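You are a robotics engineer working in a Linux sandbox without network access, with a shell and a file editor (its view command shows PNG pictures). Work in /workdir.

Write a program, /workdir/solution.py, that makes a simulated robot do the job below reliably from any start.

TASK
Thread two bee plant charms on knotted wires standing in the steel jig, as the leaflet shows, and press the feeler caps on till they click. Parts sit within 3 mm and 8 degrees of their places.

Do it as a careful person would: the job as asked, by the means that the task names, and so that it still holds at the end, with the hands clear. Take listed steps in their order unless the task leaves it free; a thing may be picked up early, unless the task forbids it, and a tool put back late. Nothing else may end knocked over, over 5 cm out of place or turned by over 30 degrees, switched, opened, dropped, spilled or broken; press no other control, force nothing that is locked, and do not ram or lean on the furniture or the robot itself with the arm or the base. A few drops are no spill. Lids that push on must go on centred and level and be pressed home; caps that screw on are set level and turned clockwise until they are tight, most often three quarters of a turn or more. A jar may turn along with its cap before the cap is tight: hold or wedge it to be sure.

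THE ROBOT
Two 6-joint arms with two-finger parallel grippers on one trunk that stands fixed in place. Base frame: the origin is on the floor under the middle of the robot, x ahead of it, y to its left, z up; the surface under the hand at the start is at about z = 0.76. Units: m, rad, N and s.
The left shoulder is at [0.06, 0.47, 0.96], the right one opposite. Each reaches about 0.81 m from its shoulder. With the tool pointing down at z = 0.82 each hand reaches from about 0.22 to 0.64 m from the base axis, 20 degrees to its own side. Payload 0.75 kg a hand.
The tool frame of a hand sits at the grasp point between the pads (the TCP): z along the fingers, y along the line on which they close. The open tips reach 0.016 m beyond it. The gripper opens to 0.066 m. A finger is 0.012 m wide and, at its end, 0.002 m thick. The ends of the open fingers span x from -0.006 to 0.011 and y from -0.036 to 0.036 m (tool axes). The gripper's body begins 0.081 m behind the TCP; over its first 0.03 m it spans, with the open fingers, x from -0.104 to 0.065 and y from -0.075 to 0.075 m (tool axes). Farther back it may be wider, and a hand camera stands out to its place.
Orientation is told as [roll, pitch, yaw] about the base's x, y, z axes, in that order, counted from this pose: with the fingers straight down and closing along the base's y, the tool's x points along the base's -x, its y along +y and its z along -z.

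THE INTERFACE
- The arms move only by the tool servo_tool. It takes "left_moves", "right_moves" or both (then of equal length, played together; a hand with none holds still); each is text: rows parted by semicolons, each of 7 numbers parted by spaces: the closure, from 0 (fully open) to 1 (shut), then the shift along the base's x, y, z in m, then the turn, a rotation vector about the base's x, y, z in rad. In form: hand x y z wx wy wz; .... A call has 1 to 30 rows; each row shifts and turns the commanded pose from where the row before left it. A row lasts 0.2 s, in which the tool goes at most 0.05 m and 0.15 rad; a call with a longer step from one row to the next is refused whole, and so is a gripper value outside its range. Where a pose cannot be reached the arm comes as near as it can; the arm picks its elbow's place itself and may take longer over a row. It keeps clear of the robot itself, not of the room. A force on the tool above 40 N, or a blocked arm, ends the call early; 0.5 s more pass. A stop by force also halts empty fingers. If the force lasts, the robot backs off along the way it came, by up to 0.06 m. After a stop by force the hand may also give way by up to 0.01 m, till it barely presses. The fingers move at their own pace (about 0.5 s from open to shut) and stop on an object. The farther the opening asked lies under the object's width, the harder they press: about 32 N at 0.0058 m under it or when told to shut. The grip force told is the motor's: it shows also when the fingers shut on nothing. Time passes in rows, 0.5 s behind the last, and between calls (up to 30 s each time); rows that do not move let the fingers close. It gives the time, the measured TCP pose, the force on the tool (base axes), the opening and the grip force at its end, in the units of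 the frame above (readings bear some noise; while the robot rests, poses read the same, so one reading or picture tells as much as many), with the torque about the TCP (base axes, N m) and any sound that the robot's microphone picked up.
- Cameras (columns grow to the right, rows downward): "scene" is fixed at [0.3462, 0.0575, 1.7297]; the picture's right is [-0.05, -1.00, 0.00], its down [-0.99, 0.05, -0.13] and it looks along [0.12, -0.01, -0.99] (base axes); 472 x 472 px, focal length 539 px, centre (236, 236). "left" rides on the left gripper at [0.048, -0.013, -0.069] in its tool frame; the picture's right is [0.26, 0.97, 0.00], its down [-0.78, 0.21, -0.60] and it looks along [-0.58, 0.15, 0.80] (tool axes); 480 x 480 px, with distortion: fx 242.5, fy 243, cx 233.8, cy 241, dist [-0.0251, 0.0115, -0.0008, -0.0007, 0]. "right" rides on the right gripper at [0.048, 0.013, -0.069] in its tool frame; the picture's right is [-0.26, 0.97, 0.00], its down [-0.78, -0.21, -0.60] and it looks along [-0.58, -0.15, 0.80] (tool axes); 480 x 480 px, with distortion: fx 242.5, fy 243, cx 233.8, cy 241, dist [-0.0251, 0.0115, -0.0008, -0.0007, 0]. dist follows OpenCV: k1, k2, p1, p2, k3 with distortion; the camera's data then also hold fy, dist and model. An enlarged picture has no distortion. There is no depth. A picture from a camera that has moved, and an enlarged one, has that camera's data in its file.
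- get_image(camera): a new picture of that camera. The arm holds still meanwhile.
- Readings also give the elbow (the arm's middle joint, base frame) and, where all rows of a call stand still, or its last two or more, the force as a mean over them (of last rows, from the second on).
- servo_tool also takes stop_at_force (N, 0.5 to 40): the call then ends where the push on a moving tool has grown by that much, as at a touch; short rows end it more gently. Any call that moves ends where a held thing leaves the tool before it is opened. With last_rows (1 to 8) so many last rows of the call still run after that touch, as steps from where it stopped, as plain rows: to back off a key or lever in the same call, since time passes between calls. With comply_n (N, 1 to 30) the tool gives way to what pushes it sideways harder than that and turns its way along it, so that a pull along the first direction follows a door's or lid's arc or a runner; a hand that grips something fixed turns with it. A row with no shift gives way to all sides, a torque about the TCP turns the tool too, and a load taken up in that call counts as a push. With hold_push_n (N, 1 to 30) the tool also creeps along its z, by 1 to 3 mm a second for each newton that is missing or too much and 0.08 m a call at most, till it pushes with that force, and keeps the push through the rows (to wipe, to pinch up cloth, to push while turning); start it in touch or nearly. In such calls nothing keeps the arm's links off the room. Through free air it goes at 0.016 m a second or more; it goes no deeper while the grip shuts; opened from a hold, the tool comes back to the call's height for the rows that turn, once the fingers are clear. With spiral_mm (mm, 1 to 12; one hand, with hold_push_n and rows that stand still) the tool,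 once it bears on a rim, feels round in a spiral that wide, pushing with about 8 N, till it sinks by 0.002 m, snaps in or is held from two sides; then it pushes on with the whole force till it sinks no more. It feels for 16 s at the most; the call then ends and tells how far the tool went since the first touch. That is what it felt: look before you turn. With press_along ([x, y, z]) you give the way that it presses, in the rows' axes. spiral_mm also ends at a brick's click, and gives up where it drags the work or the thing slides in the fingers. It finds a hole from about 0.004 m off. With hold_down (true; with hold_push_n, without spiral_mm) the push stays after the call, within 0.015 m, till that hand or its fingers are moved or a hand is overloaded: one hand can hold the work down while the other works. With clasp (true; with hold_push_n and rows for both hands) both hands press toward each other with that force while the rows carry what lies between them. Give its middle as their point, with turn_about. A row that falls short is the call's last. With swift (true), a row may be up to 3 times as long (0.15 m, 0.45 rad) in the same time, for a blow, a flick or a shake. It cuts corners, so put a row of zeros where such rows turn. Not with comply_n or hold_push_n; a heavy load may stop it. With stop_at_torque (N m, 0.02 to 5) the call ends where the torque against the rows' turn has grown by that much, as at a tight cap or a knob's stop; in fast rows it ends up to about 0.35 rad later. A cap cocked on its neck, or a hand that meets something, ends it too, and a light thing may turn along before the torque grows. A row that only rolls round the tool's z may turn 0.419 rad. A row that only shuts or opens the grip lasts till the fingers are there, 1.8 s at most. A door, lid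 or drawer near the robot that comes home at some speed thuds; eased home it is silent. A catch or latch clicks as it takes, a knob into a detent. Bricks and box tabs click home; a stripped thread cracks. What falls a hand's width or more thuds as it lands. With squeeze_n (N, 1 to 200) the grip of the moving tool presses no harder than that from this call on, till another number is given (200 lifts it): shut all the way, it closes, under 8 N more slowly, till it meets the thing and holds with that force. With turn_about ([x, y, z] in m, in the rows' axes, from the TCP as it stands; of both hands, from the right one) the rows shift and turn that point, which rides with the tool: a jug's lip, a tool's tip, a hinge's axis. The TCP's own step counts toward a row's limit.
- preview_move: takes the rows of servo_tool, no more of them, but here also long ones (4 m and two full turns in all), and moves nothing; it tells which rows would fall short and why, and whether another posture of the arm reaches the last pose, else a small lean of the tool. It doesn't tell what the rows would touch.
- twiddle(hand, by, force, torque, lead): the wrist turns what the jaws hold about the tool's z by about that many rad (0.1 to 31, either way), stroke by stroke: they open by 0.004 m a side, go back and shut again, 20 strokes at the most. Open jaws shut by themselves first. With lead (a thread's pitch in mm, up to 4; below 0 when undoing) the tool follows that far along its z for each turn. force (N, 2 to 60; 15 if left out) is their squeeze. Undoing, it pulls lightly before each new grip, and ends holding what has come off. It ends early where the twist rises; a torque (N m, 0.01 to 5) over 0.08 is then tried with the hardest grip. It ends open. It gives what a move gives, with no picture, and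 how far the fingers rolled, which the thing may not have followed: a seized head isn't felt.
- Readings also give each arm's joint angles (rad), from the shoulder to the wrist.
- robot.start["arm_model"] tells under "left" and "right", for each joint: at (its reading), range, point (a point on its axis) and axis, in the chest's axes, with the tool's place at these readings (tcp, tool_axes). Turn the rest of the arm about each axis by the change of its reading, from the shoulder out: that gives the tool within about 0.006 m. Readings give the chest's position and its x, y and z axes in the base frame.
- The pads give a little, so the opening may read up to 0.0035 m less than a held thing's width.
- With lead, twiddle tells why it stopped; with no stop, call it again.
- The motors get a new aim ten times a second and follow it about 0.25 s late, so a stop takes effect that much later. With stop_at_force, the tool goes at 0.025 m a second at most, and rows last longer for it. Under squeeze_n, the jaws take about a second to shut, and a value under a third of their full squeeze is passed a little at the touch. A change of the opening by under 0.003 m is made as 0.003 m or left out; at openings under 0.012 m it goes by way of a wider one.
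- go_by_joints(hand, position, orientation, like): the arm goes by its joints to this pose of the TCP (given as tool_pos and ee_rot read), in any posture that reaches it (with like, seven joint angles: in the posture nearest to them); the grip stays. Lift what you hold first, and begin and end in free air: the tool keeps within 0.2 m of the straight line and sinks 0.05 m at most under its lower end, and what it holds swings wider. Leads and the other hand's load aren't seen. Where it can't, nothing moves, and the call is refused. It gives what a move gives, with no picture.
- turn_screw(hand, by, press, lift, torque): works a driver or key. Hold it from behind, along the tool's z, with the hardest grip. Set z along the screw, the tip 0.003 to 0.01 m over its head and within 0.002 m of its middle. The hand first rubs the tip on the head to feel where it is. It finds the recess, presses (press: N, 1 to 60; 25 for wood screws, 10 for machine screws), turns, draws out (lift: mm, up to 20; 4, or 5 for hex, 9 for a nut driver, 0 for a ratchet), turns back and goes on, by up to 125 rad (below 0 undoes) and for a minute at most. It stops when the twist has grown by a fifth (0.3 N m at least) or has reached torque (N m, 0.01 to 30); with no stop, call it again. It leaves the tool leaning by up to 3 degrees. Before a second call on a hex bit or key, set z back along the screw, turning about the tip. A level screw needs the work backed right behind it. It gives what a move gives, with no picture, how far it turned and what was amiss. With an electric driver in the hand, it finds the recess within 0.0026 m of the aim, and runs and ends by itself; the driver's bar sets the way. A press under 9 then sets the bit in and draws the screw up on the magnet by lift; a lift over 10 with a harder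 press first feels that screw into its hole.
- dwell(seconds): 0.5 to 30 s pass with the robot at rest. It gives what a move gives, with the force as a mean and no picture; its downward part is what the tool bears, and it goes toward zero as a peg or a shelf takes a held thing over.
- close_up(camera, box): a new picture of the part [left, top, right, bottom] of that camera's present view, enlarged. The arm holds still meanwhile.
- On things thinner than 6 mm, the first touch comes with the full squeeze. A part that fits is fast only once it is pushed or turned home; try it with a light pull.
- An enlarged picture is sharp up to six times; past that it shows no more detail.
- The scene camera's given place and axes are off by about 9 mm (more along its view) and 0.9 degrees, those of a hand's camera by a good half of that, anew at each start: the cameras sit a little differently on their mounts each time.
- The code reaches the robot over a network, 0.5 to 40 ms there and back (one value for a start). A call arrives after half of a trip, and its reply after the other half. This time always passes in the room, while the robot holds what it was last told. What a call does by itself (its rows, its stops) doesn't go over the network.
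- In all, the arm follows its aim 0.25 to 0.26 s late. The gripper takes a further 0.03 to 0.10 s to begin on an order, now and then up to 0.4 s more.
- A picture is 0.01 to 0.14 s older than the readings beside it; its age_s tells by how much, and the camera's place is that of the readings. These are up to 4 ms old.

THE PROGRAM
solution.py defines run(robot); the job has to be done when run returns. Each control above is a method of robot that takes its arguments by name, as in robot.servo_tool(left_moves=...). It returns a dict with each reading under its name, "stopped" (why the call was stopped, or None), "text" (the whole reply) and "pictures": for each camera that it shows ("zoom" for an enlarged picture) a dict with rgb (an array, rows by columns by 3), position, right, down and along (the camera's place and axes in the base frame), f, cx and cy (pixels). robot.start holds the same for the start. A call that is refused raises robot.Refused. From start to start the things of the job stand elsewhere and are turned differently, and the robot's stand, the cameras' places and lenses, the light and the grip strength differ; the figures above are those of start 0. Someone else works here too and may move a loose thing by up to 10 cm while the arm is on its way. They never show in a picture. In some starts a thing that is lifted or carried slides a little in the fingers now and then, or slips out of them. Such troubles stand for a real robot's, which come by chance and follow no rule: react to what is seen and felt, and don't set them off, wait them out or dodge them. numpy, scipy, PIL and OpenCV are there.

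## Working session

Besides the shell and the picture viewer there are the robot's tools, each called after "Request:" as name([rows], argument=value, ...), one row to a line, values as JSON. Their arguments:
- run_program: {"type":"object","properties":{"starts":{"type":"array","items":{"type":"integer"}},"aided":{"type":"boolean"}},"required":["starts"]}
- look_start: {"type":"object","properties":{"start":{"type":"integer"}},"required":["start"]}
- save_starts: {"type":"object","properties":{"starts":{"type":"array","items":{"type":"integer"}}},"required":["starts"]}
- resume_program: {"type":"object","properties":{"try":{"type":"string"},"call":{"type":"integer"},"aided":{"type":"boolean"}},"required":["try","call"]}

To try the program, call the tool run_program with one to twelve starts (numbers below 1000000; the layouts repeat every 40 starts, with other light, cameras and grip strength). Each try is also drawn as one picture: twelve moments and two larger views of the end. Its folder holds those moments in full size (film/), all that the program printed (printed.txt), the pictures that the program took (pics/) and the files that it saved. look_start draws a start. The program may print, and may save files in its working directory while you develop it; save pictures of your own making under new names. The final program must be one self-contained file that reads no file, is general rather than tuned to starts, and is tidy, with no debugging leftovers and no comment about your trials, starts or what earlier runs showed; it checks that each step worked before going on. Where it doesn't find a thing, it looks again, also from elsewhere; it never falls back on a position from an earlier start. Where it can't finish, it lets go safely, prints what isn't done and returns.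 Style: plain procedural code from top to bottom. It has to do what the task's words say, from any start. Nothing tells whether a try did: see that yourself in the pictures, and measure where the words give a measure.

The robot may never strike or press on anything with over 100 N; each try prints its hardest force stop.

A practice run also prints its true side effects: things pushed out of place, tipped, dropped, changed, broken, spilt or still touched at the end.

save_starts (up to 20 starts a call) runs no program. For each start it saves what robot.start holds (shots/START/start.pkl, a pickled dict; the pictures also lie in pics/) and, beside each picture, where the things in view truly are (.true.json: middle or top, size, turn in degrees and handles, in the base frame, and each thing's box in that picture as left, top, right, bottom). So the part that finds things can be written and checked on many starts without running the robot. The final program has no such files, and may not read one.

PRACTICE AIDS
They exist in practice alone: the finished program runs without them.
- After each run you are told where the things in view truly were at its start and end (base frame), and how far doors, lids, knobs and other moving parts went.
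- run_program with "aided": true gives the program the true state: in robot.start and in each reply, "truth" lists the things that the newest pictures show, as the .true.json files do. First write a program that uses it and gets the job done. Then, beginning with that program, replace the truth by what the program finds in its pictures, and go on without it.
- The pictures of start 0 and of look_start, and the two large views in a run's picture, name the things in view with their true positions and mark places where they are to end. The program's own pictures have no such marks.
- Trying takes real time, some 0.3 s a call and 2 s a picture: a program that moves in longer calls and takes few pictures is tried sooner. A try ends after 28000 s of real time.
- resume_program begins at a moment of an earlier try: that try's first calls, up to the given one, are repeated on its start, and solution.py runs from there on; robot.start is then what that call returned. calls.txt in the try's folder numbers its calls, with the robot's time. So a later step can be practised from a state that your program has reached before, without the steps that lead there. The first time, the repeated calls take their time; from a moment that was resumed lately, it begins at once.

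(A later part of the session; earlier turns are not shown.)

```bash
cd /workdir; cat src/15_room.py src/20_camera.py
```

```text
# ---------------------------------------------------------------- the hand's shape, obstacles and paths

TIP = 16.3  # the fingers end this far beyond the tool's origin
PAD = np.array([4.0, 0.0, 13.0])  # where they hold small things
BOARD, MAT, MAT_TOP = np.array([85.0, 200.0]), np.array([79.0, 194.0]), 10.1
JIG_MIDDLE, JIG, JIG_TOP = np.array([10.0, 0.0]), np.array([24.0, 55.0]), 38.0
BLOCKS, BLOCK_TOP, DISH = np.array([[54.0, 95.0], [54.0, -95.0]]), 34.0, (160.0, 275.0)
PEGS = [(x, y * side) for x, y in ((2, 90), (2, 130), (2, 172), (54, 158), (-50, 105), (-50, 155)) for side in (1, -1)]
PARK = (-190, 330, 270)


def finger_section(depth, opening):
    """Limits in x and the inner and outer y of a finger at a depth behind its end."""
    inner, root = opening / 2 + 0.108 * min(depth, 34), max(depth - 34, 0)
    return (max(-0.9 - 0.364 * depth - 0.1 * root, -32), 8.8 + 0.2 * depth + 0.25 * root,
            inner, inner + min(1.45 + 0.34 * depth + 0.45 * root, 28))


def finger_balls(opening):
    """The fingers as balls (x, y, z, radius) in the tool frame, with more margin farther from the tips."""
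    balls = []
    for depth in (0.7, 3.5, 7, 11.5, 17, 25, 35, 47, 60, 74):
        low, high, inner, outer = finger_section(depth, opening)
        radius = (outer - inner) / 2
        for x in np.linspace(low + radius, high - radius, 4 if depth < 10 else 3):
            balls += [(x, side * (inner + radius), TIP - depth, radius + 0.06 * depth) for side in (1, -1)]
    return balls


def hand_balls(hand, opening):
    balls = finger_balls(opening) + [(x, y, -88, 27) for x in (-12, 12) for y in (-58, -29, 0, 29, 58)]
    balls += [(*(ARM[hand]["mount"][:3, 3] + [3, 0, -11]), 18), (32, -13 * SIDE[hand], -84, 12)]
    balls += [(-10, 0, -125, 40), (-10, 0, -160, 40), (0, 0, -200, 42), (-55, 0, -120, 22), (-95, 10, -116, 36), (-95, -10, -116, 36)]
    return np.array(balls, float)


def arm_balls(hand, joints, opening, load=None):
    """Centres in the world and radii of the balls of a hand, its forearm and what it holds."""
    balls = hand_balls(hand, opening)
    balls = balls if load is None else np.vstack([load, balls])
    elbow, wrist, tool = (ARM[hand]["base"] @ link for link in links(hand, joints + ARM[hand]["offsets"]))
    forearm = carry(elbow, np.outer([0, 60, 120, 180, 235], UP))
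    return np.concatenate([carry(tool, balls[:, :3]), forearm], -2), np.r_[balls[:, 3], [36.0] * 5]


def boxes(centres, halves=0.0, radii=0.0):
    """Obstacles are rounded boxes: centre, half sizes, radius."""
    centres = np.reshape(centres, (-1, 3))
    return np.hstack([centres, np.broadcast_to(halves, centres.shape), np.broadcast_to(radii, len(centres))[:, None]])


def bench():
    """Table, board, jig, blocks, dish, pegs, the clutter behind and beside them, and the robot's trunk."""
    return np.vstack([
        boxes([0, 0, -50], [1000, 1000, 50]), boxes([0, 0, 0], [*BOARD, MAT_TOP]),
        boxes(STATE["jig"][:3, 3], np.abs(STATE["jig"][:3, :3]) @ [*JIG, JIG_TOP]),
        boxes([[*block, 0] for block in BLOCKS], [11, 11, BLOCK_TOP]), boxes([*DISH, 0], [36, 36, 5], 22),
        boxes([[*peg, 11] for peg in PEGS], 0, 5), boxes([[*peg, 15] for peg in PEGS], [0, 0, 5], 1),
        boxes([400, 0, 0], [195, 1000, 270]), boxes([[0, 700, 0], [0, -700, 0]], [1000, 310, 110]),
        boxes(carry(ARM["left"]["base"], [0, 0, 700]), [165, 560, 230])])


def obstacles(hand, without=(), anywhere=20):
    """Everything that a hand keeps clear of, but for the named things. An unseen part of some height may lie anywhere."""
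    other = OTHER[hand]
    centres, radii = arm_balls(other, np.array([ARM[other]["joints"], *ARM[other]["sweep"]]), ARM[other]["opening"])
    stout = (radii > 6) | (np.arange(len(radii)) % 4 == 0)
    found = [bench(), boxes([0, 0, 0], [1000, 1000, anywhere]), boxes([0, 0, 0], [*BOARD, MAT_TOP + anywhere])]
    found += [boxes(balls[stout], 0, radii[stout] + 8) for balls in centres]
    found += [thing_boxes(thing) for thing in STATE["things"] if all(thing is not skip for skip in without)]
    return np.vstack(found)


def gaps(centres, radii, things, far=30.0):
    """Free distance from each ball to the nearest obstacle, up to a distance that counts as far."""
    flat, sizes = np.float32(centres).reshape(-1, 3), np.broadcast_to(radii, centres.shape[:-1]).ravel()
    order = np.argsort(flat[:, 2] - sizes)
    flat, sizes = flat[order].T.copy(), np.float32(sizes[order])
    low, high = np.minimum.accumulate(flat - sizes, 1) - far, np.maximum.accumulate(flat + sizes, 1) + far
    reach = things[:, 3:6] + things[:, 6:]
    counts = np.searchsorted(flat[2] - sizes, things[:, 2] + reach[:, 2] + far)
    near = (counts > 0) & ((things[:, :3] + reach > low[:, counts - 1].T) & (things[:, :3] - reach < high[:, counts - 1].T)).all(1)
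    nearest = far + sizes
    for thing, count in zip(np.float32(things[near]), counts[near]):
        outside = np.abs(flat[:, :count] - thing[:3, None]) - thing[3:6, None]
        distance = np.sqrt((np.maximum(outside, 0) ** 2).sum(0)) + np.minimum(outside.max(0), 0)
        np.minimum(nearest[:count], distance - thing[6], out=nearest[:count])
    found = np.empty_like(nearest)
    found[order] = nearest - sizes
    return found.reshape(centres.shape[:-1])


def clearance(hand, joints, opening, things, load=None, far=15.0):
    """Least free distance of the arm in each posture, also between its wrist box and its own forearm."""
    centres, radii = arm_balls(hand, joints, opening, load)
    own = length(centres[..., -7:-5, None, :] - centres[..., None, -5:, :]).min((-1, -2)) - 62
    return np.minimum(gaps(centres, radii, things, far).min(-1), np.where(own < 0, own, far))


def free_way(hand, goal, margin, wander):
    """Postures that lead to a goal posture clear of everything, lifting over things if need be; None if none do."""
    arm, held = ARM[hand], ARM[hand]["held"]
    start, things = arm["joints"], obstacles(hand, [held])
    load = None if held is None else load_balls(held["kind"], held["grip"])
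    ends = clearance(hand, np.array([start, goal]), arm["opening"], things, load) - 1.5
    if ends[1] < -2:
        log("goal blocked", hand, ends)  #DEV
        return None
    raised = [lift * np.eye(6)[1] for lift in (0, 0.05, 0.12, 0.22, 0.35)]
    ways = [[start - a, goal - b] for a in raised for b in raised if not wander]
    ways.sort(key=lambda way: -way[0][1] - way[1][1])
    for _ in range(600):
        middle = start + RNG.uniform() * (goal - start) + RNG.normal(0, [0.25, 0.25, 0.3, 0.4, 0.3, 0.4]) - raised[4]
        ways.append([start - raised[RNG.integers(5)], np.clip(middle, JOINT_LOW, JOINT_HIGH), goal - raised[RNG.integers(5)]])
    for way in ways:
        corners = [start] + way + [goal]
        path = np.vstack([np.linspace(a, b, int(np.abs(b - a) @ [70, 70, 50, 20, 25, 12]) + 2)
                          for a, b in zip(corners, corners[1:])])
        tips = tool_pose(hand, path)[:, :3, 3]
        needed = np.minimum(ends[0] + 0.15 * length(tips - tips[0]), ends[1] + 0.15 * length(tips - tips[-1]))
        needed = np.minimum(needed, margin)
        if all((clearance(hand, path[first::5], arm["opening"], things, load) >= needed[first::5]).all()
               for first in (0, 2, 4, 1, 3)):
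            return [b for a, b in zip(corners, corners[1:]) if np.abs(b - a).max() > 1e-6] or [goal]
    log("no way for", hand, ends)  #DEV
    return None


def travel(hand, goal, margin=12.0):
    """Goes to a posture, by another way if the arm falls short. False if it doesn't get there."""
    for attempt in range(0 if np.isnan(goal).any() else 3):
        corners = free_way(hand, goal, margin, attempt > 0)
        if corners is None or follow(hand, corners):
            return corners is not None
    return False


def park(hand):
    goal = joints_for(hand, pointing(np.multiply(PARK, [1, SIDE[hand], 1]), 0, 0))
    return np.abs(goal - ARM[hand]["joints"]).max() < 0.05 or travel(hand, goal)


def shape_fingers(hand, opening, squeeze=200):
    """Opens or shuts the empty fingers, at the parking place if something is in their way where they are."""
    arm, things = ARM[hand], obstacles(hand, anywhere=0)
    if abs(opening - arm["opening"]) > 1:
        if min(clearance(hand, arm["joints"], between, things) for between in np.linspace(arm["opening"], opening, 9)) < 5:
            park(hand)
        set_fingers(hand, opening, squeeze)


def straight(hand, goal, pace=10.0):
    """Takes the tool along a straight line to a pose, or as far along it as the arm reaches."""
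    start = tool_pose(hand)
    twist = twist_between(start, goal)
    count = int(length(twist[3:]) / 15 + length(twist[:3]) / 0.1) + 1
    poses = np.array([nudged(start, twist * share) for share in np.linspace(0, 1, count + 1)[1:]])
    corners = solve_joints(hand, inverse(ARM[hand]["base"]) @ poses) - ARM[hand]["offsets"]
    jumps = np.abs(np.diff(np.vstack([ARM[hand]["joints"], corners]), axis=0)).max(1)
    usable = (jumps < 0.5) & ((corners > JOINT_LOW - 0.08) & (corners < JOINT_HIGH + 0.08)).all(1)
    corners = corners[np.cumsum(~usable) == 0]
    return len(corners) > 0 and follow(hand, corners, pace) and len(corners) == count


# ---------------------------------------------------------------- pictures

def camera_frame(picture):
    left, _, right = np.linalg.svd(np.array([picture["right"], picture["down"], picture["along"]]).T)
    return frame(left @ right, np.array(picture["position"]) * 1e3)


def make_view(picture, pose):
    return dict(rgb=np.asarray(picture["rgb"], np.float32), pose=pose, f=picture["f"],
                centre=np.array([picture["cx"], picture["cy"]]) - 0.5)


def camera_pose(hand):
    return tool_pose(hand) @ ARM[hand]["mount"]


def project(view, points):
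    local = carry(inverse(view["pose"]), points)
    return local[..., :2] / np.maximum(local[..., 2:], 1) * view["f"] + view["centre"]


def rays(view, pixels):
    """World directions through pixels, scaled to a depth of one."""
    flat = (np.asarray(pixels, float) - view["centre"]) / view["f"]
    return np.concatenate([flat, np.ones_like(flat[..., :1])], -1) @ view["pose"][:3, :3].T


def look(camera, at=None, span=60.0, slack=0.5):
    """An undistorted picture: the whole view, or about span mm across around a world point.

    Its slack is how many mm things may show aside from where the camera's pose puts them.
    """
    whole = STATE["robot"].start["pictures"][camera]
    size, pose = whole["rgb"].shape[0], camera_pose(camera)
    middle, half = np.full(2, size / 2), size / 2
    if at is not None:
        local = carry(inverse(pose), at)
        half = np.clip(span / 2 / max(local[2], 1) * whole["f"], size / 12, size / 2)
        middle = np.clip(project(make_view(whole, pose), at), half, size - half)
    box = [float(edge) for edge in np.r_[middle - half, middle + half]]
    view = make_view(STATE["robot"].close_up(camera=camera, box=box)["pictures"]["zoom"], pose)
    view.update(camera=camera, slack=slack, slopes=tone_slopes(view["rgb"], 1.1),
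                arms={hand: (ARM[hand]["joints"], ARM[hand]["opening"]) for hand in HANDS})
    keep(view)  #DEV
    return view


def sample(image, pixels):
    """Interpolates a grey or colour image; the border goes on outside it."""
    flat = np.float32(pixels).reshape(-1, pixels.shape[-2] if pixels.ndim > 2 else 1, 2)
    values = cv2.remap(image, flat, None, cv2.INTER_LINEAR, borderMode=cv2.BORDER_REPLICATE)
    return values.reshape(pixels.shape[:-1] + image.shape[2:])


def in_picture(view, pixels, border=3):
    return ((pixels > border) & (pixels < len(view["rgb"]) - 1 - border)).all(-1)


def peak(scores, places):
    """Place and height of the highest score in each row, between the samples."""
    index, row = scores[:, 1:-1].argmax(1) + 1, np.arange(len(scores))
    before, top, after = scores[row, index - 1], scores[row, index], scores[row, index + 1]
    bend = np.clip((before - after) / (2 * (before - 2 * top + after) - 1e-9), -1, 1)
    return places[index] + bend * (places[1] - places[0]), top


def pixel_slopes(view, points, normals):
    """How many pixels each point moves along its picture normal for 1 mm along each world axis."""
    local = carry(inverse(view["pose"]), points)
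    inward = -(normals * local[:, :2]).sum(1, keepdims=True) / local[:, 2:]
    return np.hstack([normals, inward]) @ view["pose"][:3, :3].T * view["f"] / local[:, 2:]


# ---------------------------------------------------------------- the board, and calibration on it

TABLE_HEIGHT = 760.0
# Tool places and attitudes (heading, lean, roll) for the left hand; the right hand mirrors them.
CALIBRATION_POSES = (
    (-130, 90, 250, -10, 0, 0), (-120, 130, 190, -5, 35, 0), (-150, 40, 180, -20, 15, 35), (-40, 190, 185, -85, 30, -10),
    (-110, 220, 200, -60, -10, -30), (20, 120, 230, -50, 35, 130), (10, 90, 230, -35, 35, -130), (-60, 60, 190, -50, 25, 10))


def blueness(view):
    return cv2.GaussianBlur(view["rgb"][..., 2] - view["rgb"][..., 0], (0, 0), 0.7)


def find_board(pictures):
    """Rough pose of the board in the base frame, from its blue mat."""
    grid = np.stack(np.meshgrid(np.arange(200, 850, 5.0), np.arange(-500, 500, 5.0), [TABLE_HEIGHT + MAT_TOP]), -1)[:, :, 0]
    votes = np.zeros(grid.shape[:2], np.float32)
    for camera, picture in pictures.items():
        view = make_view(picture, camera_frame(picture))
        pixels = project(view, grid)
        blue, bright = sample(blueness(view), pixels) > 25, sample(view["rgb"].max(2), pixels) > 70
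        votes += np.where(blue, 1, -0.5 * bright) * in_picture(view, pixels) * (1 if camera == "scene" else 0.3)
    best = (-np.inf, None)
    for yaw in np.radians(np.arange(-40, 41, 2)):
        local = np.abs(carry(spin(2, -yaw), grid[:91, :91] - grid[45, 45])[..., :2]) - MAT
        mat = np.where(local.max(-1) < 0, 1, -1.0 * (local.max(-1) < 25)).astype(np.float32)
        fit = cv2.filter2D(votes, -1, mat, borderType=cv2.BORDER_CONSTANT)
        if fit.max() > best[0]:
            place = grid[np.unravel_index(fit.argmax(), fit.shape)]
            best = (fit.max(), shift(place - MAT_TOP * UP) @ spin(2, yaw))
    return best[1]


def board_edges():
    """Points on the edges of the mat and of the jig's top: place, direction, way to the blue side, on the mat."""
    rows = []
    for middle, half, height, way in ((0, MAT, MAT_TOP, -1), (JIG_MIDDLE, JIG, JIG_TOP, 1)):
        for across in (0, 1):
            out, along = np.eye(3)[across], np.eye(3)[1 - across]
            for side in (-1, 1):
                for run in np.arange(2, 2 * half[1 - across], 4.5) - half[1 - across]:
                    place = np.r_[middle + np.zeros(2), height] + out * side * half[across] + along * run
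                    rows.append(np.r_[place, along, out * side * way, way < 0])
    rows = np.array(rows)
    return rows[:, :3], rows[:, 3:6], rows[:, 6:9], rows[:, 9] > 0


def rising_edge(image, usable, pixels, normals, reach):
    places = np.arange(-reach - 1.5, reach + 1.6, 0.5)
    line = pixels[:, None] + places[:, None] * normals[:, None]
    values = sample(image, line)
    rise = (values[:, 4:] - values[:, :-4]) * (in_picture(dict(rgb=image), line) & (sample(usable, line) > 0.9))[:, 2:-2]
    return peak(rise, places[2:-2])


def fit_board(view, reaches):
    """Camera pose from the board's edges, with its covariance; None if too little of them shows."""
    view, start = dict(view), view["pose"]
    points, along, to_blue, on_mat = board_edges()
    blue, not_red = blueness(view), cv2.GaussianBlur(-view["rgb"][..., 0], (0, 0), 0.5)
    dark = (cv2.GaussianBlur(view["rgb"].max(2), (0, 0), 1) < 62) & (blue < 12)
    usable = 1 - cv2.dilate(np.float32(dark), np.ones((7, 7)))
    for reach in reaches:
        pixels = project(view, points)
        normals = unit(project(view, points + along * 0.1) - pixels)[:, ::-1] * [-1, 1]
        normals *= np.sign(((project(view, points + to_blue * 0.1) - pixels) * normals).sum(1))[:, None]
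        gap, rise = rising_edge(blue, usable, pixels, normals, reach)
        good = (rise > np.where(on_mat, 35, 14)) & (on_mat | (reach < 15))
        good &= carry(inverse(view["pose"]), points)[:, 2] > 20
        if reach <= 3:
            sharper, rise = rising_edge(not_red, usable, pixels, normals, reach)
            good, gap = good & (rise > 10) & (np.abs(sharper - gap) < 1.2), sharper
        if good.sum() < 40:
            return None
        seen, normals = (pixels + gap[:, None] * normals)[good], normals[good]
        for slack in (3, 3, 1, 1, 1, 1):
            miss = ((seen - project(view, points[good])) * normals).sum(1)
            slopes = pixel_slopes(view, points[good], normals)
            rows = -np.hstack([np.cross(points[good] - view["pose"][:3, 3], slopes), slopes])
            scale = max(0.4, 0.15 * reach) * slack
            weight = 1 / (1 + (miss / scale) ** 2) ** 2
            prior = np.diag(np.repeat([0.08, 15.0], 3) ** -2) * scale ** 2 * (10 if reach > 5 else 0.1)
            normal = rows.T @ (rows * weight[:, None]) + prior
            pull = rows.T @ (weight * miss) - prior @ twist_between(start, view["pose"])
            view["pose"] = nudged(view["pose"], np.linalg.solve(normal, pull))
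    fitting = np.abs(miss) < 0.8
    if fitting.sum() < 40 or fitting.mean() < 0.7:
        return None
    return view["pose"], np.linalg.inv(normal) * 0.8 ** 2


def calibrate(hand, sightings, drawn_base, drawn_mount, pad_seen=None):
    """Fits joint offsets, the arm's base and the camera's mount to (joints, camera pose, covariance) sightings."""
    spread = np.r_[0.03, 0.03, 0.03, 0.05, 0.05, 0.08, 0.01, 0.01, 0.04, 20, 20, 6, 0.008, 0.008, 0.008, 5, 5, 5]
    floor = np.diag(np.repeat([1.5e-3, 0.4], 3) ** 2)
    whiten = [np.linalg.inv(np.linalg.cholesky(covariance + floor)) for _, _, covariance in sightings]
    joints = np.array([sighting[0] for sighting in sightings])
    shoulder = shift(SHOULDER * [1, SIDE[hand], 1])

    def misses(scaled):
        values = scaled * spread
        ARM[hand].update(offsets=values[:6], mount=nudged(drawn_mount, values[12:]),
                         base=nudged(drawn_base @ shoulder, values[6:12]) @ inverse(shoulder))
        cameras = tool_pose(hand, joints) @ ARM[hand]["mount"]
        pad = np.zeros(3) if pad_seen is None else (carry(ARM[hand]["mount"], pad_seen) - PAD) / [0.15, 0.05, 0.25]
        return np.array([w @ twist_between(camera, seen[1]) for w, camera, seen in zip(whiten, cameras, sightings)]
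                        + [np.r_[pad, 0, 0, 0]])

    scaled, trust = np.zeros(18), np.ones((len(sightings) + 1, 1))
    for _ in range(6):
        miss = misses(scaled)
        rows = np.array([((misses(scaled + step) - miss) * trust).ravel() for step in np.eye(18) * 1e-4]).T / 1e-4
        scaled -= np.linalg.solve(rows.T @ rows + np.eye(18), rows.T @ (miss * trust).ravel() + scaled)
        trust = 1 / np.sqrt(1 + (length(misses(scaled))[:, None] / 5) ** 2)
    return length(misses(scaled))[:-1]


def find_pad(hand, views):
    """Where the middle of the pads lies in the camera's frame, from the outline of the fingers."""
    SHAPES["fingers"] = fingers_shape(ARM[hand]["opening"])
    aloft = shift(600 * UP)
    copies = [dict(view, pose=aloft @ ARM[hand]["mount"], arms={}, slack=0.01) for view in views]
    fit = refine("fingers", aloft @ shift(PAD), copies, (0.002, 0.002, 0.002, 2, 2, 2), reaches=(2.5, 2.5, 1.5, 1, 0.7, 0.7))
    log("pad", hand, fit["pose"][:3, 3] - 600 * UP - PAD, round(fit["score"], 2))  #DEV
    return carry(inverse(copies[0]["pose"]), fit["pose"][:3, 3])


def calibrate_arm(hand):
    """Looks at the board from several postures and fits the arm's true geometry. Returns the views."""
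    side, drawn = SIDE[hand], (ARM[hand]["base"], ARM[hand]["mount"])
    views, sightings = [], []
    for x, y, z, heading, lean, roll in CALIBRATION_POSES:
        joints = joints_for(hand, pointing((x, y * side, z), heading * side, lean, roll * side))
        if np.isnan(joints[0]) or not travel(hand, joints):
            log("calibration pose left out", hand, x, y, z)  #DEV
            continue
        views.append(look(hand))
        fit = fit_board(views[-1], (30, 20, 12, 6, 3, 2) if len(sightings) < 4 else (12, 6, 3, 2))
        if fit:
            sightings.append((ARM[hand]["joints"], *fit))
            calibrate(hand, sightings, *drawn)
    sightings = []
    for view in views:
        view["pose"] = tool_pose(hand, view["arms"][hand][0]) @ ARM[hand]["mount"]
        fit = fit_board(view, (12, 6, 3, 2))
        if fit:
            sightings.append((view["arms"][hand][0], *fit))
            view["pose"] = fit[0]
    miss = calibrate(hand, sightings, *drawn, find_pad(hand, views)) if sightings else np.zeros(0)
    log("calibrated", hand, len(views), miss.round(1), (ARM[hand]["offsets"] * 1e3).round(0), twist_between(drawn[1], ARM[hand]["mount"]) * [1e3, 1e3, 1e3, 1, 1, 1])  #DEV
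    return views if (miss < 8).sum() >= 4 else None


def wake(robot):
    """Takes the first readings and a first guess at where the board and the cameras are."""
    STATE.clear()
    STATE.update(robot=robot, things=[], capped=[], heard="", jig=shift([*JIG_MIDDLE, 0]))
    pictures = robot.start["pictures"]
    base = inverse(find_board(pictures))
    for hand in HANDS:
        ARM[hand] = dict(base=base, offsets=np.zeros(6), closure=0.0, held=None, sweep=[], play=PLAY.copy(),
                         unsure=np.array([np.diag([0, (share * play) ** 2]) for play, share in zip(PLAY, (0.3, 0.1, 0.1, 0.2, 0.15, 0.2))]))
    take_readings(robot.start)
    for hand in HANDS:
        settle_aim(hand)
        ARM[hand]["mount"] = inverse(links(hand, ARM[hand]["joints"])[2]) @ camera_frame(pictures[hand])


# ---------------------------------------------------------------- places to look from

def effort(hand, joints):
    """How far postures are from the present one, with a surcharge near the ends of the joints' ranges."""
    room = np.minimum(joints - JOINT_LOW, JOINT_HIGH - joints)
    return np.abs(joints - ARM[hand]["joints"]) @ [1, 1, 1, 0.4, 0.5, 0.3] + 8 * np.maximum(0.2 - room, 0).sum(-1)


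def viewpoints(hand, at, size, distances, elevations, count=14000):
    """Random free postures from which neither arm hides a thing of some size from a hand's camera, and the cameras' places."""
    arm, other, draw = ARM[hand], ARM[OTHER[hand]], lambda low, high: RNG.uniform(low, high, count)
    distance, aside = draw(*distances), np.radians(draw(-4, 42))
    sight = shift(at) @ spin(2, draw(-np.pi, np.pi)) @ spin(1, np.radians(90 + draw(*elevations)))
    tools = (sight @ shift(-np.outer(distance, UP)) @ spin(2, RNG.vonmises(0, 1.0, count)) @ spin(1, aside)
             @ shift(-arm["mount"][:3, 3]))
    joints = joints_for(hand, tools)
    fingers = np.array(finger_balls(arm["opening"]))
    offsets = fingers[:, :3] - arm["mount"][:3, 3]
    toward = np.c_[-np.sin(aside), np.zeros(count), np.cos(aside)]
    ahead, local = toward @ offsets.T, toward @ arm["mount"][:3, :3]
    off_line = np.sqrt(np.maximum(length(offsets) ** 2 - ahead ** 2, 0)) - fingers[:, 3]
    usable = ~np.isnan(joints[:, 0]) & (off_line > ahead / distance[:, None] * size / 2).all(1)
    usable &= np.arctan(np.abs(local[:, :2]).max(1) / local[:, 2]) + 0.65 * size / distance < 0.76
    joints, cameras = joints[usable], (tools[usable] @ arm["mount"])[:, :3, 3]
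    if len(joints):
        centres, radii = arm_balls(OTHER[hand], other["joints"], other["opening"])
        line = at + (cameras - at)[:, None] * np.linspace(0.15, 0.9, 16)[:, None]
        usable = gaps(line, np.zeros(1), boxes(centres[radii > 9], 0, radii[radii > 9])).min(1) > 5
        usable &= clearance(hand, joints, arm["opening"], obstacles(hand)) > 12
        joints, cameras = joints[usable], cameras[usable]
    return joints, cameras


def place_camera(hand, marks, size, distances, elevations, dislike, without):
    """Brings a hand's camera to where it sees some world points. dislike() is a cost for the side that it looks from."""
    at, other = marks.mean(0), OTHER[hand]
    shape_fingers(hand, 66)
    joints, cameras = viewpoints(hand, at, size, distances, elevations)
    cost = 0.25 * effort(hand, joints) + length(cameras - at) / 100 + dislike(unit(cameras - at))
    solids = screens(dict(camera=hand, arms={other: (ARM[other]["joints"], ARM[other]["opening"])}), without)
    choices = np.argsort(cost)[:500]
    cost = cost[choices] + [6 * hidden(cameras[choice], marks, solids).any(1).mean() for choice in choices]
    return any(travel(hand, joints[choice]) for choice in choices[np.argsort(cost)[:24:6]])
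```

```bash
cd /workdir; cat src/35_survey.py src/40_grips.py
```

```text
# ---------------------------------------------------------------- finding and inspecting parts

TABLE = np.array([[-160.0, -380.0], [195.0, 380.0]])  # the part of the table that is searched
SURVEY_POSES = ((-130, 90, 250, -10, 0, 0), (-110, 220, 200, -60, -10, -30), (10, 90, 230, -35, 35, -130), (20, 120, 230, -50, 35, 130))


def parts(kind, threaded=False):
    return [thing for thing in STATE["things"] if thing["kind"] == kind and ("hole" in thing) == threaded]


def missing():
    return [kind for kind in ORDER if len(parts(kind)) + len(parts(kind, True)) < 2]


def stack(hole):
    """The wire at a hole of the jig and the parts on it, from the bottom up."""
    return [thing for kind in ORDER for thing in parts(kind, True) if thing["hole"] == hole]


def open_holes(kind):
    return [hole for hole in (0, 1) if len(stack(hole)) == ORDER.index(kind)]


def seat(kind, hole, turn=0.0):
    return STATE["jig"] @ shift([0, HOLES[hole], SEATS[kind]]) @ spin(2, turn)


def lean_through(hole, point):
    """Leans the wire at a hole, with the parts on it, so that it runs through a world point."""
    foot = carry(seat("wire", hole), (12 - WIRE) * UP)
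    axis = nudged(shift(foot), np.r_[np.cross(UP, unit(point - foot)), 0, 0, 0])
    for thing in stack(hole):
        thing["pose"] = axis @ shift((SEATS[thing["kind"]] - foot[2]) * UP) @ spin(2, yaw_of(thing["pose"]))


def middle_of(thing):
    return carry(thing["pose"], dict(wire=np.mean(KNOT), wings=3, cap=5, jig=JIG_TOP).get(thing["kind"], 0) * UP)


def span_of(thing):
    return dict(wire=75, wings=72, cap=40, jig=130).get(thing["kind"], 34) + 2 * thing["doubt"]


def nearer_hand(place):
    return "left" if carry(inverse(ARM["left"]["base"]), place)[1] > 0 else "right"


def free_hand(place):
    """The hand that is to look at a place; the other one goes out of its way."""
    hand = nearer_hand(place)
    hand = OTHER[hand] if ARM[hand]["held"] else hand
    park(OTHER[hand])
    return hand


def look_from_elsewhere(hand, thing, eyes, elevations, facing, span):
    """One more close picture of a thing, from another side than some earlier eyes; none if there is no such place."""
    at = middle_of(thing)
    covered = unit(np.reshape(eyes, (-1, 3)) - at)
    marks = at + ring_places(4, 4) + np.outer([0, 3, -3, 3, -3, 3, -3], UP)
    placed = place_camera(hand, marks, span_of(thing) * 0.6, (110, 110 + max(span, 110)), elevations,
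                          lambda sides: 4 * np.exp(5 * (np.abs(sides @ covered.T) - 1)).sum(1) - sides @ facing, [thing])
    return [look(hand, at, span)] if placed else []


def eyes_of(views):
    return [view["pose"][:3, 3] for view in views]


def tidy_pose(kind, pose):
    """Of the poses that look the same, the one with the part's y level and its z up, or else toward the nearer shoulder."""
    hand = nearer_hand(pose[:3, 3])
    inward = unit(carry(ARM[hand]["base"], SHOULDER * [1, SIDE[hand], 1]) - pose[:3, 3]) * [1, 1, 0]
    if kind in ("body", "collar") and pose[:3, 2] @ (UP + 0.5 * inward) < 0:
        pose = pose @ spin(0, np.pi)
    return pose @ spin(2, np.arctan2(pose[2, 1], pose[2, 0])) if kind in ROUND and abs(pose[2, 2]) < 0.9 else pose


def inspect(thing, kinds=()):
    """Finds the kind and the exact pose of a thing that is within its doubt of where it is thought to be."""
    hand, views = free_hand(thing["pose"][:3, 3]), []
    upright = "hole" in thing or thing["kind"] == "wire"
    elevations, front = ((5, 50), np.array([-1.0, 0, 0])) if upright else ((20, 75), np.zeros(3))
    for _ in range(2):
        for _ in range(2):
            views += look_from_elsewhere(hand, thing, eyes_of(views), elevations, front, span_of(thing))
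        if len(views) < 2:
            return False
        reach = (thing["doubt"] + 2, thing["doubt"] + 2, 3 if upright else 5)
        if thing["kind"] == "wire":
            fit = dict(fit_wire(thing, views[-2:], 6), kind="wire")
        else:
            fit = best_fit(dict(identify(kind, thing["pose"][:3, 3], views[-2:], reach, [thing], upright), kind=kind)
                           for kind in kinds or [thing["kind"]])
        mark(views[-2:], fit["kind"], fit); log("inspect", fit["kind"], show(fit["pose"]), round(fit["score"], 2), fit["scores"], round(fit["evidence"]), fit["pieces"].round())  #DEV
        seen = believed(fit, 35 if upright else 45 if fit["kind"] in ("tail", "collar") else 60)
        if (seen and fit["scores"].min() > 0.5) or (fit["evidence"] < 20 and not upright):
            break
        if not upright:
            thing["pose"] = fit["pose"]
    if not seen:
        return False
    thing.update(kind=fit["kind"], pose=fit["pose"], doubt=0)
    views = views[-2:]
    for extra in range(4 if thing["kind"] == "head" else 0):
        if fit["pieces"][-2:].sum() > 35:
            break
        facing = -2 * thing["pose"][:3, 0] * (extra % 2 == 0)
        views += look_from_elsewhere(hand, thing, eyes_of(views), (15, 75), facing, span_of(thing))
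        fit = identify("head", thing["pose"][:3, 3], views, (2, 2, 2), [thing], upright)
        mark(views, "head", fit); log("  eyes", show(fit["pose"]), round(fit["score"], 2), fit["pieces"].round())  #DEV
        thing["pose"] = fit["pose"]
    thing["pose"] = tidy_pose(thing["kind"], thing["pose"])
    return True


def find_jig():
    """Looks where the jig has got to, and how the wires lean in it."""
    jig, views = dict(kind="jig", pose=STATE["jig"], doubt=10), []
    for wire in parts("wire", True):
        wire["doubt"] = 12
    hand = free_hand(jig["pose"][:3, 3])
    for reach in (8, 20, 45):
        while len(views) < 2 and (more := look_from_elsewhere(hand, jig, eyes_of(views), (35, 75), -UP, 150 + reach)):
            views += more
        fit = fit_jig(views, reach) if views else None
        if fit and shown_by_all(fit, 60) and believed(fit, 100):
            STATE["jig"] = shift(-fit["pose"][2, 3] * UP) @ fit["pose"]
            break
        views = views[1:]
    for wire in parts("wire", True):
        lean_through(wire["hole"], seat("wire", wire["hole"])[:3, 3])
        wire["doubt"] = 3
    for wire in parts("wire", True):
        inspect(wire)
        lean_through(wire["hole"], wire["pose"][:3, 3])


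def seen_in_place(thing, hole):
    """Looks whether a part sits at its place at a hole of the jig. It counts as being there until it is forgotten."""
    thing.update(pose=seat(thing["kind"], hole), hole=hole, doubt=3)
    STATE["things"] = all_but(thing) + [thing]
    if not inspect(thing) or thing["pose"][2, 3] < SEATS[thing["kind"]] - 2.5:
        return False
    if thing["kind"] == "wire":
        lean_through(hole, thing["pose"][:3, 3])
    return True


def odd_pixels(view):
    """How far each pixel differs in brightness and warmth from the bare surface around it, and which surface it shows."""
    eye, size = view["pose"][:3, 3], len(view["rgb"])
    ways = rays(view, np.stack(np.meshgrid(*[np.arange(0.5, size, 2)] * 2), -1))
    solids = screens(view) + [planes_of([*peg, 0] + turned([(0, 5.5), (17, 5.5), (22, 1.5)], 6)) for peg in PEGS]
    tones = np.log(cv2.GaussianBlur(view["rgb"], (0, 0), 0.5) + 10) @ np.float32([[0.33, 0.5], [0.33, 0.5], [0.33, -1]])
    odd, surfaces = np.zeros_like(tones), np.zeros((size, size))
    for number, height in enumerate((0, MAT_TOP, JIG_TOP), 1):
        points = eye + ways * (height - eye[2]) / np.minimum(ways[..., 2:], -0.05)
        bare = [(points[..., :2] > TABLE[0]) & (points[..., :2] < TABLE[1]), np.abs(points[..., :2]) < MAT,
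                np.abs(carry(inverse(STATE["jig"]), points)[..., :2]) < JIG - 2][number - 1].all(-1)
        if bare.any():
            shaded = gaps(points[bare], np.zeros(1), bench()[number:]) < 5
            bare[bare] = ~shaded & ~hidden(eye, points[bare] + 0.2 * UP, solids).any(1)
        bare = cv2.erode(cv2.resize(np.float32(bare), (size, size), interpolation=cv2.INTER_NEAREST), np.ones((3, 3)))
        weight = bare
        for blur, slack in ((30, 0.3), (16, 0.15), (9, 0.1)):
            usual = cv2.GaussianBlur(tones * weight[..., None], (0, 0), blur) / (cv2.GaussianBlur(weight, (0, 0), blur)[..., None] + 1e-9)
            weight = bare / (1 + (length(tones - usual) / slack) ** 2) ** 2
        odd, surfaces = odd + (tones - usual) * bare[..., None], np.where(bare, number, surfaces)
    return odd, surfaces


def survey_map(views):
    """A grid of places just over the bench, and at each how much the views show there: anything, warm colour, black."""
    grid = np.stack(np.meshgrid(*[np.arange(low, high, 2.0) for low, high in TABLE.T], [6.0], indexing="ij"), -1)[:, :, 0]
    on_jig = (np.abs(carry(inverse(STATE["jig"]), grid)[..., :2]) < JIG).all(-1)
    grid[..., 2] += np.where(on_jig, JIG_TOP, (np.abs(grid[..., :2]) < BOARD).all(-1) * MAT_TOP)
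    votes = np.zeros((*on_jig.shape, 4))
    for view in views:
        odd, surfaces = odd_pixels(view)
        unlike_shade = np.where(surfaces == 2, odd.max(-1), length(odd))
        signs = np.dstack([np.clip(unlike_shade / 0.15 - 1, 0, 1), odd[..., 1] > 0.6, (odd[..., 0] < -0.7) & (odd[..., 1] < 0.6), surfaces > 0])
        pixels, depth = project(view, grid), carry(inverse(view["pose"]), grid)[..., 2]
        weight = in_picture(view, pixels) * (depth > 50) * np.minimum(250 / length(grid - view["pose"][:3, 3]), 1) ** 2
        for high in (False, True):
            shown = cv2.GaussianBlur(np.float32(signs * ((surfaces == 3) == high)[..., None]), (0, 0), 1.2)
            votes += sample(shown, pixels) * (weight * (on_jig == high))[..., None]
    votes = cv2.GaussianBlur(votes, (0, 0), 1.5)
    return grid, votes[..., :3] / (votes[..., 3:] + 0.03 * len(views))


def survey_views():
    """Whole pictures of the bench from both hands, each time from somewhat different places."""
    views = []
    for hand in HANDS:
        park(OTHER[hand])
        shape_fingers(hand, 66)
        for row in SURVEY_POSES:
            x, y, z, heading, lean, roll = row + RNG.normal(0, [12, 12, 5, 8, 3, 8])
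            if travel(hand, joints_for(hand, pointing((x, y * SIDE[hand], z), heading * SIDE[hand], lean, roll * SIDE[hand]))):
                views.append(look(hand))
    return views


def survey(views):
    """Looks closely at the likeliest places in some whole pictures until no part is missing."""
    grid, votes = survey_map(views)
    strength = votes.sum(-1) * np.where((grid[..., 0] < 135) & (np.abs(grid[..., 1]) < 290), 1, 0.3)
    peaks = np.argwhere((strength == cv2.dilate(strength, np.ones((9, 9)))) & (strength > 0.22))
    keep_map(grid, votes)  #DEV
    for row, column in sorted(peaks, key=lambda peak: -strength[tuple(peak)])[:22]:
        place, (_, warm, black) = grid[row, column], votes[row, column]
        if not missing() or any(length(load_balls(thing["kind"], thing["pose"])[:, :3] - place).min() < 9 for thing in STATE["things"]):
            continue
        log("candidate", place, votes[row, column])  #DEV
        groups = [("body", "cap", "collar", "tail")] if warm > 0.15 else [("head", "tail"), ("wings",)][::1 if black > 0.25 else -1]
        for kinds in groups:
            kinds = [kind for kind in kinds if kind in missing() or kind in ("body", "cap", "head")]
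            thing = dict(kind=(kinds or ["wings"])[-1], pose=shift(place), doubt=6)
            for _ in range(3 if "wings" in kinds else 0):
                weight = (length(grid - thing["pose"][:3, 3]) < 28) * np.clip(votes[..., 0] - 0.1 - votes[..., 1], 1e-6, 0.3)
                thing.update(pose=shift(np.tensordot(weight, grid) / weight.sum()), doubt=16)
            if set(kinds) & set(missing()) and inspect(thing, kinds):
                STATE["things"] = [other for other in STATE["things"] if length(other["pose"][:3, 3] - thing["pose"][:3, 3]) > 5] + [thing]
                break


def find_parts(kind):
    """Makes sure that the loose parts of a kind are known exactly, and searches the bench for any that are gone."""
    for attempt in range(4):
        for thing in parts(kind):
            if (thing["doubt"] or len(parts(kind)) + len(parts(kind, True)) > 2) and not inspect(thing):
                forget(thing)
        for hole in open_holes(kind) if attempt == 2 else ():
            if kind in missing() and not seen_in_place(thing := dict(kind=kind), hole):
                forget(thing)
        if kind not in missing():
            break
        survey(survey_views())
    return parts(kind)


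# ---------------------------------------------------------------- choosing grips

DROPS = dict(wire=0, tail=12, body=12, collar=12, wings=2.5, head=4, cap=0)  # how far above its seat each part is let go
# How each part rests on a flat surface: its tilt and its turn about its own axis in degrees, and the height of its origin.
RESTS = dict(wire=((90, 0, 3.2),), tail=((0, 0, 5), (90, 0, 6)), body=((0, 0, 11), (90, 0, 7)), collar=((0, 0, 3.9),),
             head=((0, 0, 6), *((90, turn, 6.8) for turn in range(0, 360, 12))), cap=((0, 0, 5.3), (105, 0, 6.3), (-105, 0, 6.3)),
             wings=((0, 0, 5.8), (116, 0, 5.9), (-116, 0, 5.9), *((tilt, turn, 4.7) for tilt in (90, -90) for turn in (8, -8))))
# Places of a part between the pads, from their middle, each with its cost.
PADS = (((0, 0, -0.8), 0), ((0, 0, 0.5), 0.3), ((2, 0, 0.3), 0.5), ((-2, 0, 0.3), 0.5), ((0, 0, 1.5), 1.2))
TURNS = np.radians(np.arange(0, 360, 12))
RELAY = 3.0  # the cost of laying a part down and taking it anew


def pinches(kind):
    """The ways to pinch a part: the fingers' line as a frame's y, the two points of touch, a cost, whether the hole stays free."""
    if kind == "wings":
        ways = [(spin(2, np.pi / 2 + slant), [[-4.5, 0, 0], [4.5, 0, 0]] @ spin(2, -slant)[:3, :3], 2 * abs(slant), True) for slant in (0, 0.3, -0.3)]
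        ways += [(spin(0, slant), [[0, 27.55, 4.55], [0, -27.55, 4.55]], 6 + 8 * abs(slant), True) for slant in (0, 0.07, -0.07)]
        for y, top, bottom, cost in ((0, 4.05, -4.05, 0.3), (18.3, 11.8, -5.8, 0.8), (-18.3, 11.8, -5.8, 0.8)):
            ways += [(spin(1, slant) @ spin(0, np.pi / 2), [[0, y, top], [0, y, bottom]], cost + 3 * abs(slant), y != 0 and abs(slant) < 0.3)
                     for slant in (0, 0.2, -0.2, 0.4, -0.4)]
        return ways + [(line @ spin(2, np.pi), ends[::-1], *rest) for line, ends, *rest in ways]
    profile = np.array(PROFILES.get(kind, [(z, 2.7) for z in KNOT]))
    rim, ways = np.array([(0, side * radius, z) for z, radius in profile for side in (1, -1)]), []
    for slant in dict(wire=[0], body=[0, 18, -18, 90, -90], cap=[0, 30, -30, 55, -55], head=[0, 30, -30, 60, -60, 90, -90]).get(kind, [0, 90, -90]):
        line = spin(0, np.radians(slant))
        ends = [rim[reach > reach.max() - 0.15].mean(0) for reach in (rim @ line[:3, 1], -rim @ line[:3, 1])]
        ways += [(turn @ line, carry(turn, ends), 0.6 * (slant != 0), slant == 0) for turn in spin(2, TURNS[:1 if abs(slant) == 90 else None])]
    return ways


def frills(kind, pose):
    """A part's feelers or wings as obstacles."""
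    balls = load_balls(kind, pose)
    thin = (balls[:, 3] < 2) & (kind in ("wings", "cap"))
    return boxes(balls[thin, :3], 0, balls[thin, 3] - 1)


def make_grips(kind):
    """All the ways to hold a part: its pose in the tool frame, its width, a cost, and whether the hole stays free."""
    rows, pitches = [], spin(1, np.radians(np.arange(0, 360, 7.5)))
    for line, ends, cost, free in pinches(kind):
        grips = pitches @ inverse(frame(line[:3, :3], np.mean(ends, 0)))
        touch = np.abs(carry(grips, ends[0]))
        grips = shift(PAD - touch[:, 2:] * UP) @ grips
        fingers = np.array(finger_balls(2 * touch[0, 1] + 2))
        room = gaps(carry(inverse(grips), fingers[:, :3]), fingers[:, 3], frills(kind, np.eye(4))).min(1)
        rows += [(grip, round(2 * touch[0, 1]), cost, free) for grip in grips[(room > 0) & (touch[:, 0] < 3.2)]]
    return {name: np.array(column) for name, column in zip(("grip", "width", "cost", "free"), zip(*rows))}


GRIPS = {kind: make_grips(kind) for kind in ORDER}


def present_grip(thing):
    return dict(grip=thing["grip"][None], width=np.array([thing["width"]]), cost=np.zeros(1), free=np.array([thing["free"]]))


def surroundings(things):
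    return np.vstack([bench()] + [thing_boxes(thing) for thing in things])


def strain(joints):
    """A cost for postures near the ends of the joints' ranges; infinite where there is no posture."""
    room = np.minimum(joints - JOINT_LOW, JOINT_HIGH - joints)
    return np.nan_to_num((4 * np.maximum(0.25 - room, 0) + 15 * np.maximum(0.1 - room, 0)).sum(-1), nan=np.inf)


def reach_cost(hand, tools, openings, things, lifts=(0, 12, 35), need=(0.4, 3.0)):
    """The cost of coming straight down to each tool pose. Less room than need[0] is barred, more than need[1] is free."""
    joints = np.array([joints_for(hand, shift(lift * UP) @ tools) for lift in lifts])
    cost = np.where(np.ptp(joints, axis=0).max(-1) < 0.6, strain(joints).max(0), np.inf)
    room = np.where(np.isfinite(cost), need[1], -1)
    for opening in np.unique(openings):
        for postures in joints:
            tried = (room >= need[0]) & (openings == opening)
            if tried.any():
                room[tried] = np.minimum(room[tried], clearance(hand, postures[tried], opening, things, far=need[1]))
    return cost + np.where(room < need[0], np.inf, 2 * (1 - room / need[1]) ** 2)


def lifts_of(thing):
    """Heights on the way up from a grip on a thing, up to where the hand is clear of it."""
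    return (0, 20, 45) if thing["kind"] == "wire" else (0, 5, 12, 22, 35) + (55,) * ("hole" in thing)


def pick_cost(hand, thing, others):
    """For each grip, the cost of taking a part from among others, the exact grip, and how wide the fingers open for it."""
    kind, grips = thing["kind"], GRIPS[thing["kind"]]
    bead = load_balls(kind, thing["pose"])[SHAPES[kind]["balls"][:, 3] > 2]
    things = np.vstack([surroundings(others), frills(kind, thing["pose"]), boxes(bead[:, :3], 0, bead[:, 3] - 0.8)])
    costs, exact, openings = np.full(len(grips["cost"]), np.inf), grips["grip"].copy(), grips["width"].copy()
    tools = thing["pose"] @ inverse(grips["grip"])
    likely = np.flatnonzero((tools[:, 2, 2] < 0.1) & (np.abs(tools[:, 2, 1]) < 0.5) & ~np.isnan(joints_for(hand, tools)[:, 0]))
    for spare, extra in ((9, 0), (6, 0.3), (3.5, 1.0), (2, 2.0)):
        for pad, more in PADS:
            tried = likely[costs[likely] > extra + more]
            moved = shift(pad) @ grips["grip"][tried]
            cost = extra + more + reach_cost(hand, thing["pose"] @ inverse(moved), grips["width"][tried] + spare, things,
                                             lifts_of(thing))
            if kind == "cap":  # fingers that reach below a cap would come to bear on the head bead
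                cost += np.maximum(moved[:, :3, 2] @ pad, 0)
            better = cost < costs[tried]
            tried = tried[better]
            costs[tried], exact[tried], openings[tried] = cost[better], moved[better], grips["width"][tried] + spare
    costs += grips["cost"] + 3 * np.maximum(np.abs(tools[:, 2, 1]) - 0.1, 0)
    for failed in thing.get("failed", []):
        costs += 2 * np.exp(-((tools[:, :3, :3] - failed[:3, :3]) ** 2).sum((1, 2)) / 0.3)
    return costs, exact, openings


def thread_cost(hand, thing, hole, grips, slack=-1.0):
    """For each grip, the cost of threading a part at a hole of the jig, and its turn for it. It may be let go higher by the slack."""
    kind = thing["kind"]
    things = surroundings([other for other in all_but(thing) if (other["kind"], other.get("hole")) != ("wire", hole)])
    turns = TURNS if kind in ROUND else np.array([0] if kind == "head" else [0, np.pi])
    attitudes = np.round(grips["grip"][:, :3, 2] if kind in ROUND else grips["grip"][:, :3, :3].reshape(-1, 9), 3)
    _, firsts, which = np.unique(np.c_[attitudes + 0.0, grips["width"]], axis=0, return_index=True, return_inverse=True)
    tools = seat(kind, hole, turns)[:, None] @ inverse(grips["grip"][firsts])
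    low, high = DROPS[kind] + slack, 45 if kind == "wire" else SEATS["wire"] + 20 - PROFILES[kind][0][0] - SEATS[kind]
    openings = np.tile(grips["width"][firsts] + 4, len(turns))
    costs = reach_cost(hand, tools.reshape(-1, 4, 4), openings, things, np.linspace(low, high, 4), (0.5, 6)).reshape(len(turns), -1)
    sight = unit(carry(tools, PAD) - carry(tools, ARM[hand]["mount"][:3, 3]))
    costs += (np.maximum(-np.degrees(np.arcsin(sight[..., 2])) - 25, 0) / 40) ** 2 + 4 * np.maximum(tools[..., 2, 2] + 0.3, 0)
    best = tools[costs.argmin(0), np.arange(len(firsts))][which.ravel()] @ grips["grip"]
    return np.where(grips["free"], costs.min(0)[which.ravel()], np.inf), yaw_of(inverse(STATE["jig"]) @ best)


def free_spots(thing):
    """Places with room to lay a part down: beside each arm, and between the arms."""
    middle = ARM["left"]["base"][1, 3]
    grid = np.stack(np.meshgrid(np.arange(-128, 60, 6.0), np.arange(-310, 311, 6.0), [0.0]), -1).reshape(-1, 3)
    grid[:, 2] = (np.abs(grid[:, :2]) < BOARD).all(1) * MAT_TOP
    edge = np.abs((np.abs(grid[:, :2]) - BOARD).max(1))
    room = gaps(grid + 5 * UP, np.full(1, 20.0), np.delete(surroundings(all_but(thing)), [0, 1], 0)) + 20
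    need = dict(wings=31, cap=22).get(thing["kind"], 18)
    penalty = np.where(np.minimum(room, edge) < need, np.inf, 4 * (50 - room) + 4 * np.maximum(35 - edge, 0))
    anchors = [(-70, 255), (-70, -255), (-122, middle + 130), (-122, middle - 130), (-122, middle), (-47, middle)]
    return grid[np.unique([(penalty + length(grid[:, :2] - anchor)).argmin() for anchor in anchors])]


def resting_poses(kind):
    """The poses in which a part can be laid down at the origin."""
    middle = shift(-np.mean(KNOT) * UP * (kind == "wire"))
    return np.array([shift(height * UP) @ spin(2, yaw) @ spin(1, np.radians(tilt)) @ spin(2, np.radians(turn)) @ middle
                     for tilt, turn, height in RESTS[kind] for yaw in TURNS[:1 if kind in ROUND and tilt == 0 else None]])


def lay_costs(hand, thing, spots, poses, grips, tilt=0.1, drop=1.0):
    """Pairs of a resting pose and a grip with the pads about upright, and the cost of each pair a drop over each spot."""
    backs = inverse(grips["grip"])
    pairs = np.nonzero((np.abs(poses[:, 2, :3] @ backs[:, :3, 1].T) < tilt) & (poses[:, 2, :3] @ backs[:, :3, 2].T < -0.4))
    tools, widths = poses[pairs[0]] @ backs[pairs[1]], grips["width"][pairs[1]]
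    _, firsts, which = np.unique(np.c_[tools[:, :3].reshape(-1, 12).round(2) + 0.0, widths], axis=0, return_index=True, return_inverse=True)
    things = surroundings(all_but(thing))
    costs = [reach_cost(hand, shift(spot + drop * UP) @ tools[firsts], widths[firsts] + 8, things)[which.ravel()] for spot in spots]
    lying = 1.0 * (poses[pairs[0], 2, 2] < 0.5) * (thing["kind"] != "wings")
    return *pairs, np.reshape(costs, (len(spots), -1)) + lying


def plan_relays(thing, hole):
    """The least cost of getting a part threaded from each resting pose at each free spot, and from each grip of each hand."""
    kind, grips = thing["kind"], GRIPS[thing["kind"]]
    from_grip = {hand: thread_cost(hand, thing, hole, grips)[0] for hand in HANDS}
    spots, poses = free_spots(thing), resting_poses(kind)
    tables, from_rest = {hand: lay_costs(hand, thing, spots, poses, grips) for hand in HANDS}, np.full((len(spots), len(poses)), np.inf)
    for _ in range(3):
        for hand, (pose, grip, costs) in tables.items():
            for spot in range(len(spots)):
                np.minimum.at(from_rest[spot], pose, costs[spot] + grips["cost"][grip] + from_grip[hand][grip])
        for hand, (pose, grip, costs) in tables.items():
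            np.minimum.at(from_grip[hand], grip, (costs + from_rest[:, pose]).min(0) + RELAY)
    return dict(from_grip=from_grip, spots=spots, poses=poses, from_rest=from_rest)


def best_pick(picks, onward):
    """The cheapest of all hands' grips, given the cost of going on from each: cost, hand, grip's number."""
    return min(((picks[hand][0] + onward[hand]).min(), hand, (picks[hand][0] + onward[hand]).argmin()) for hand in HANDS)
```

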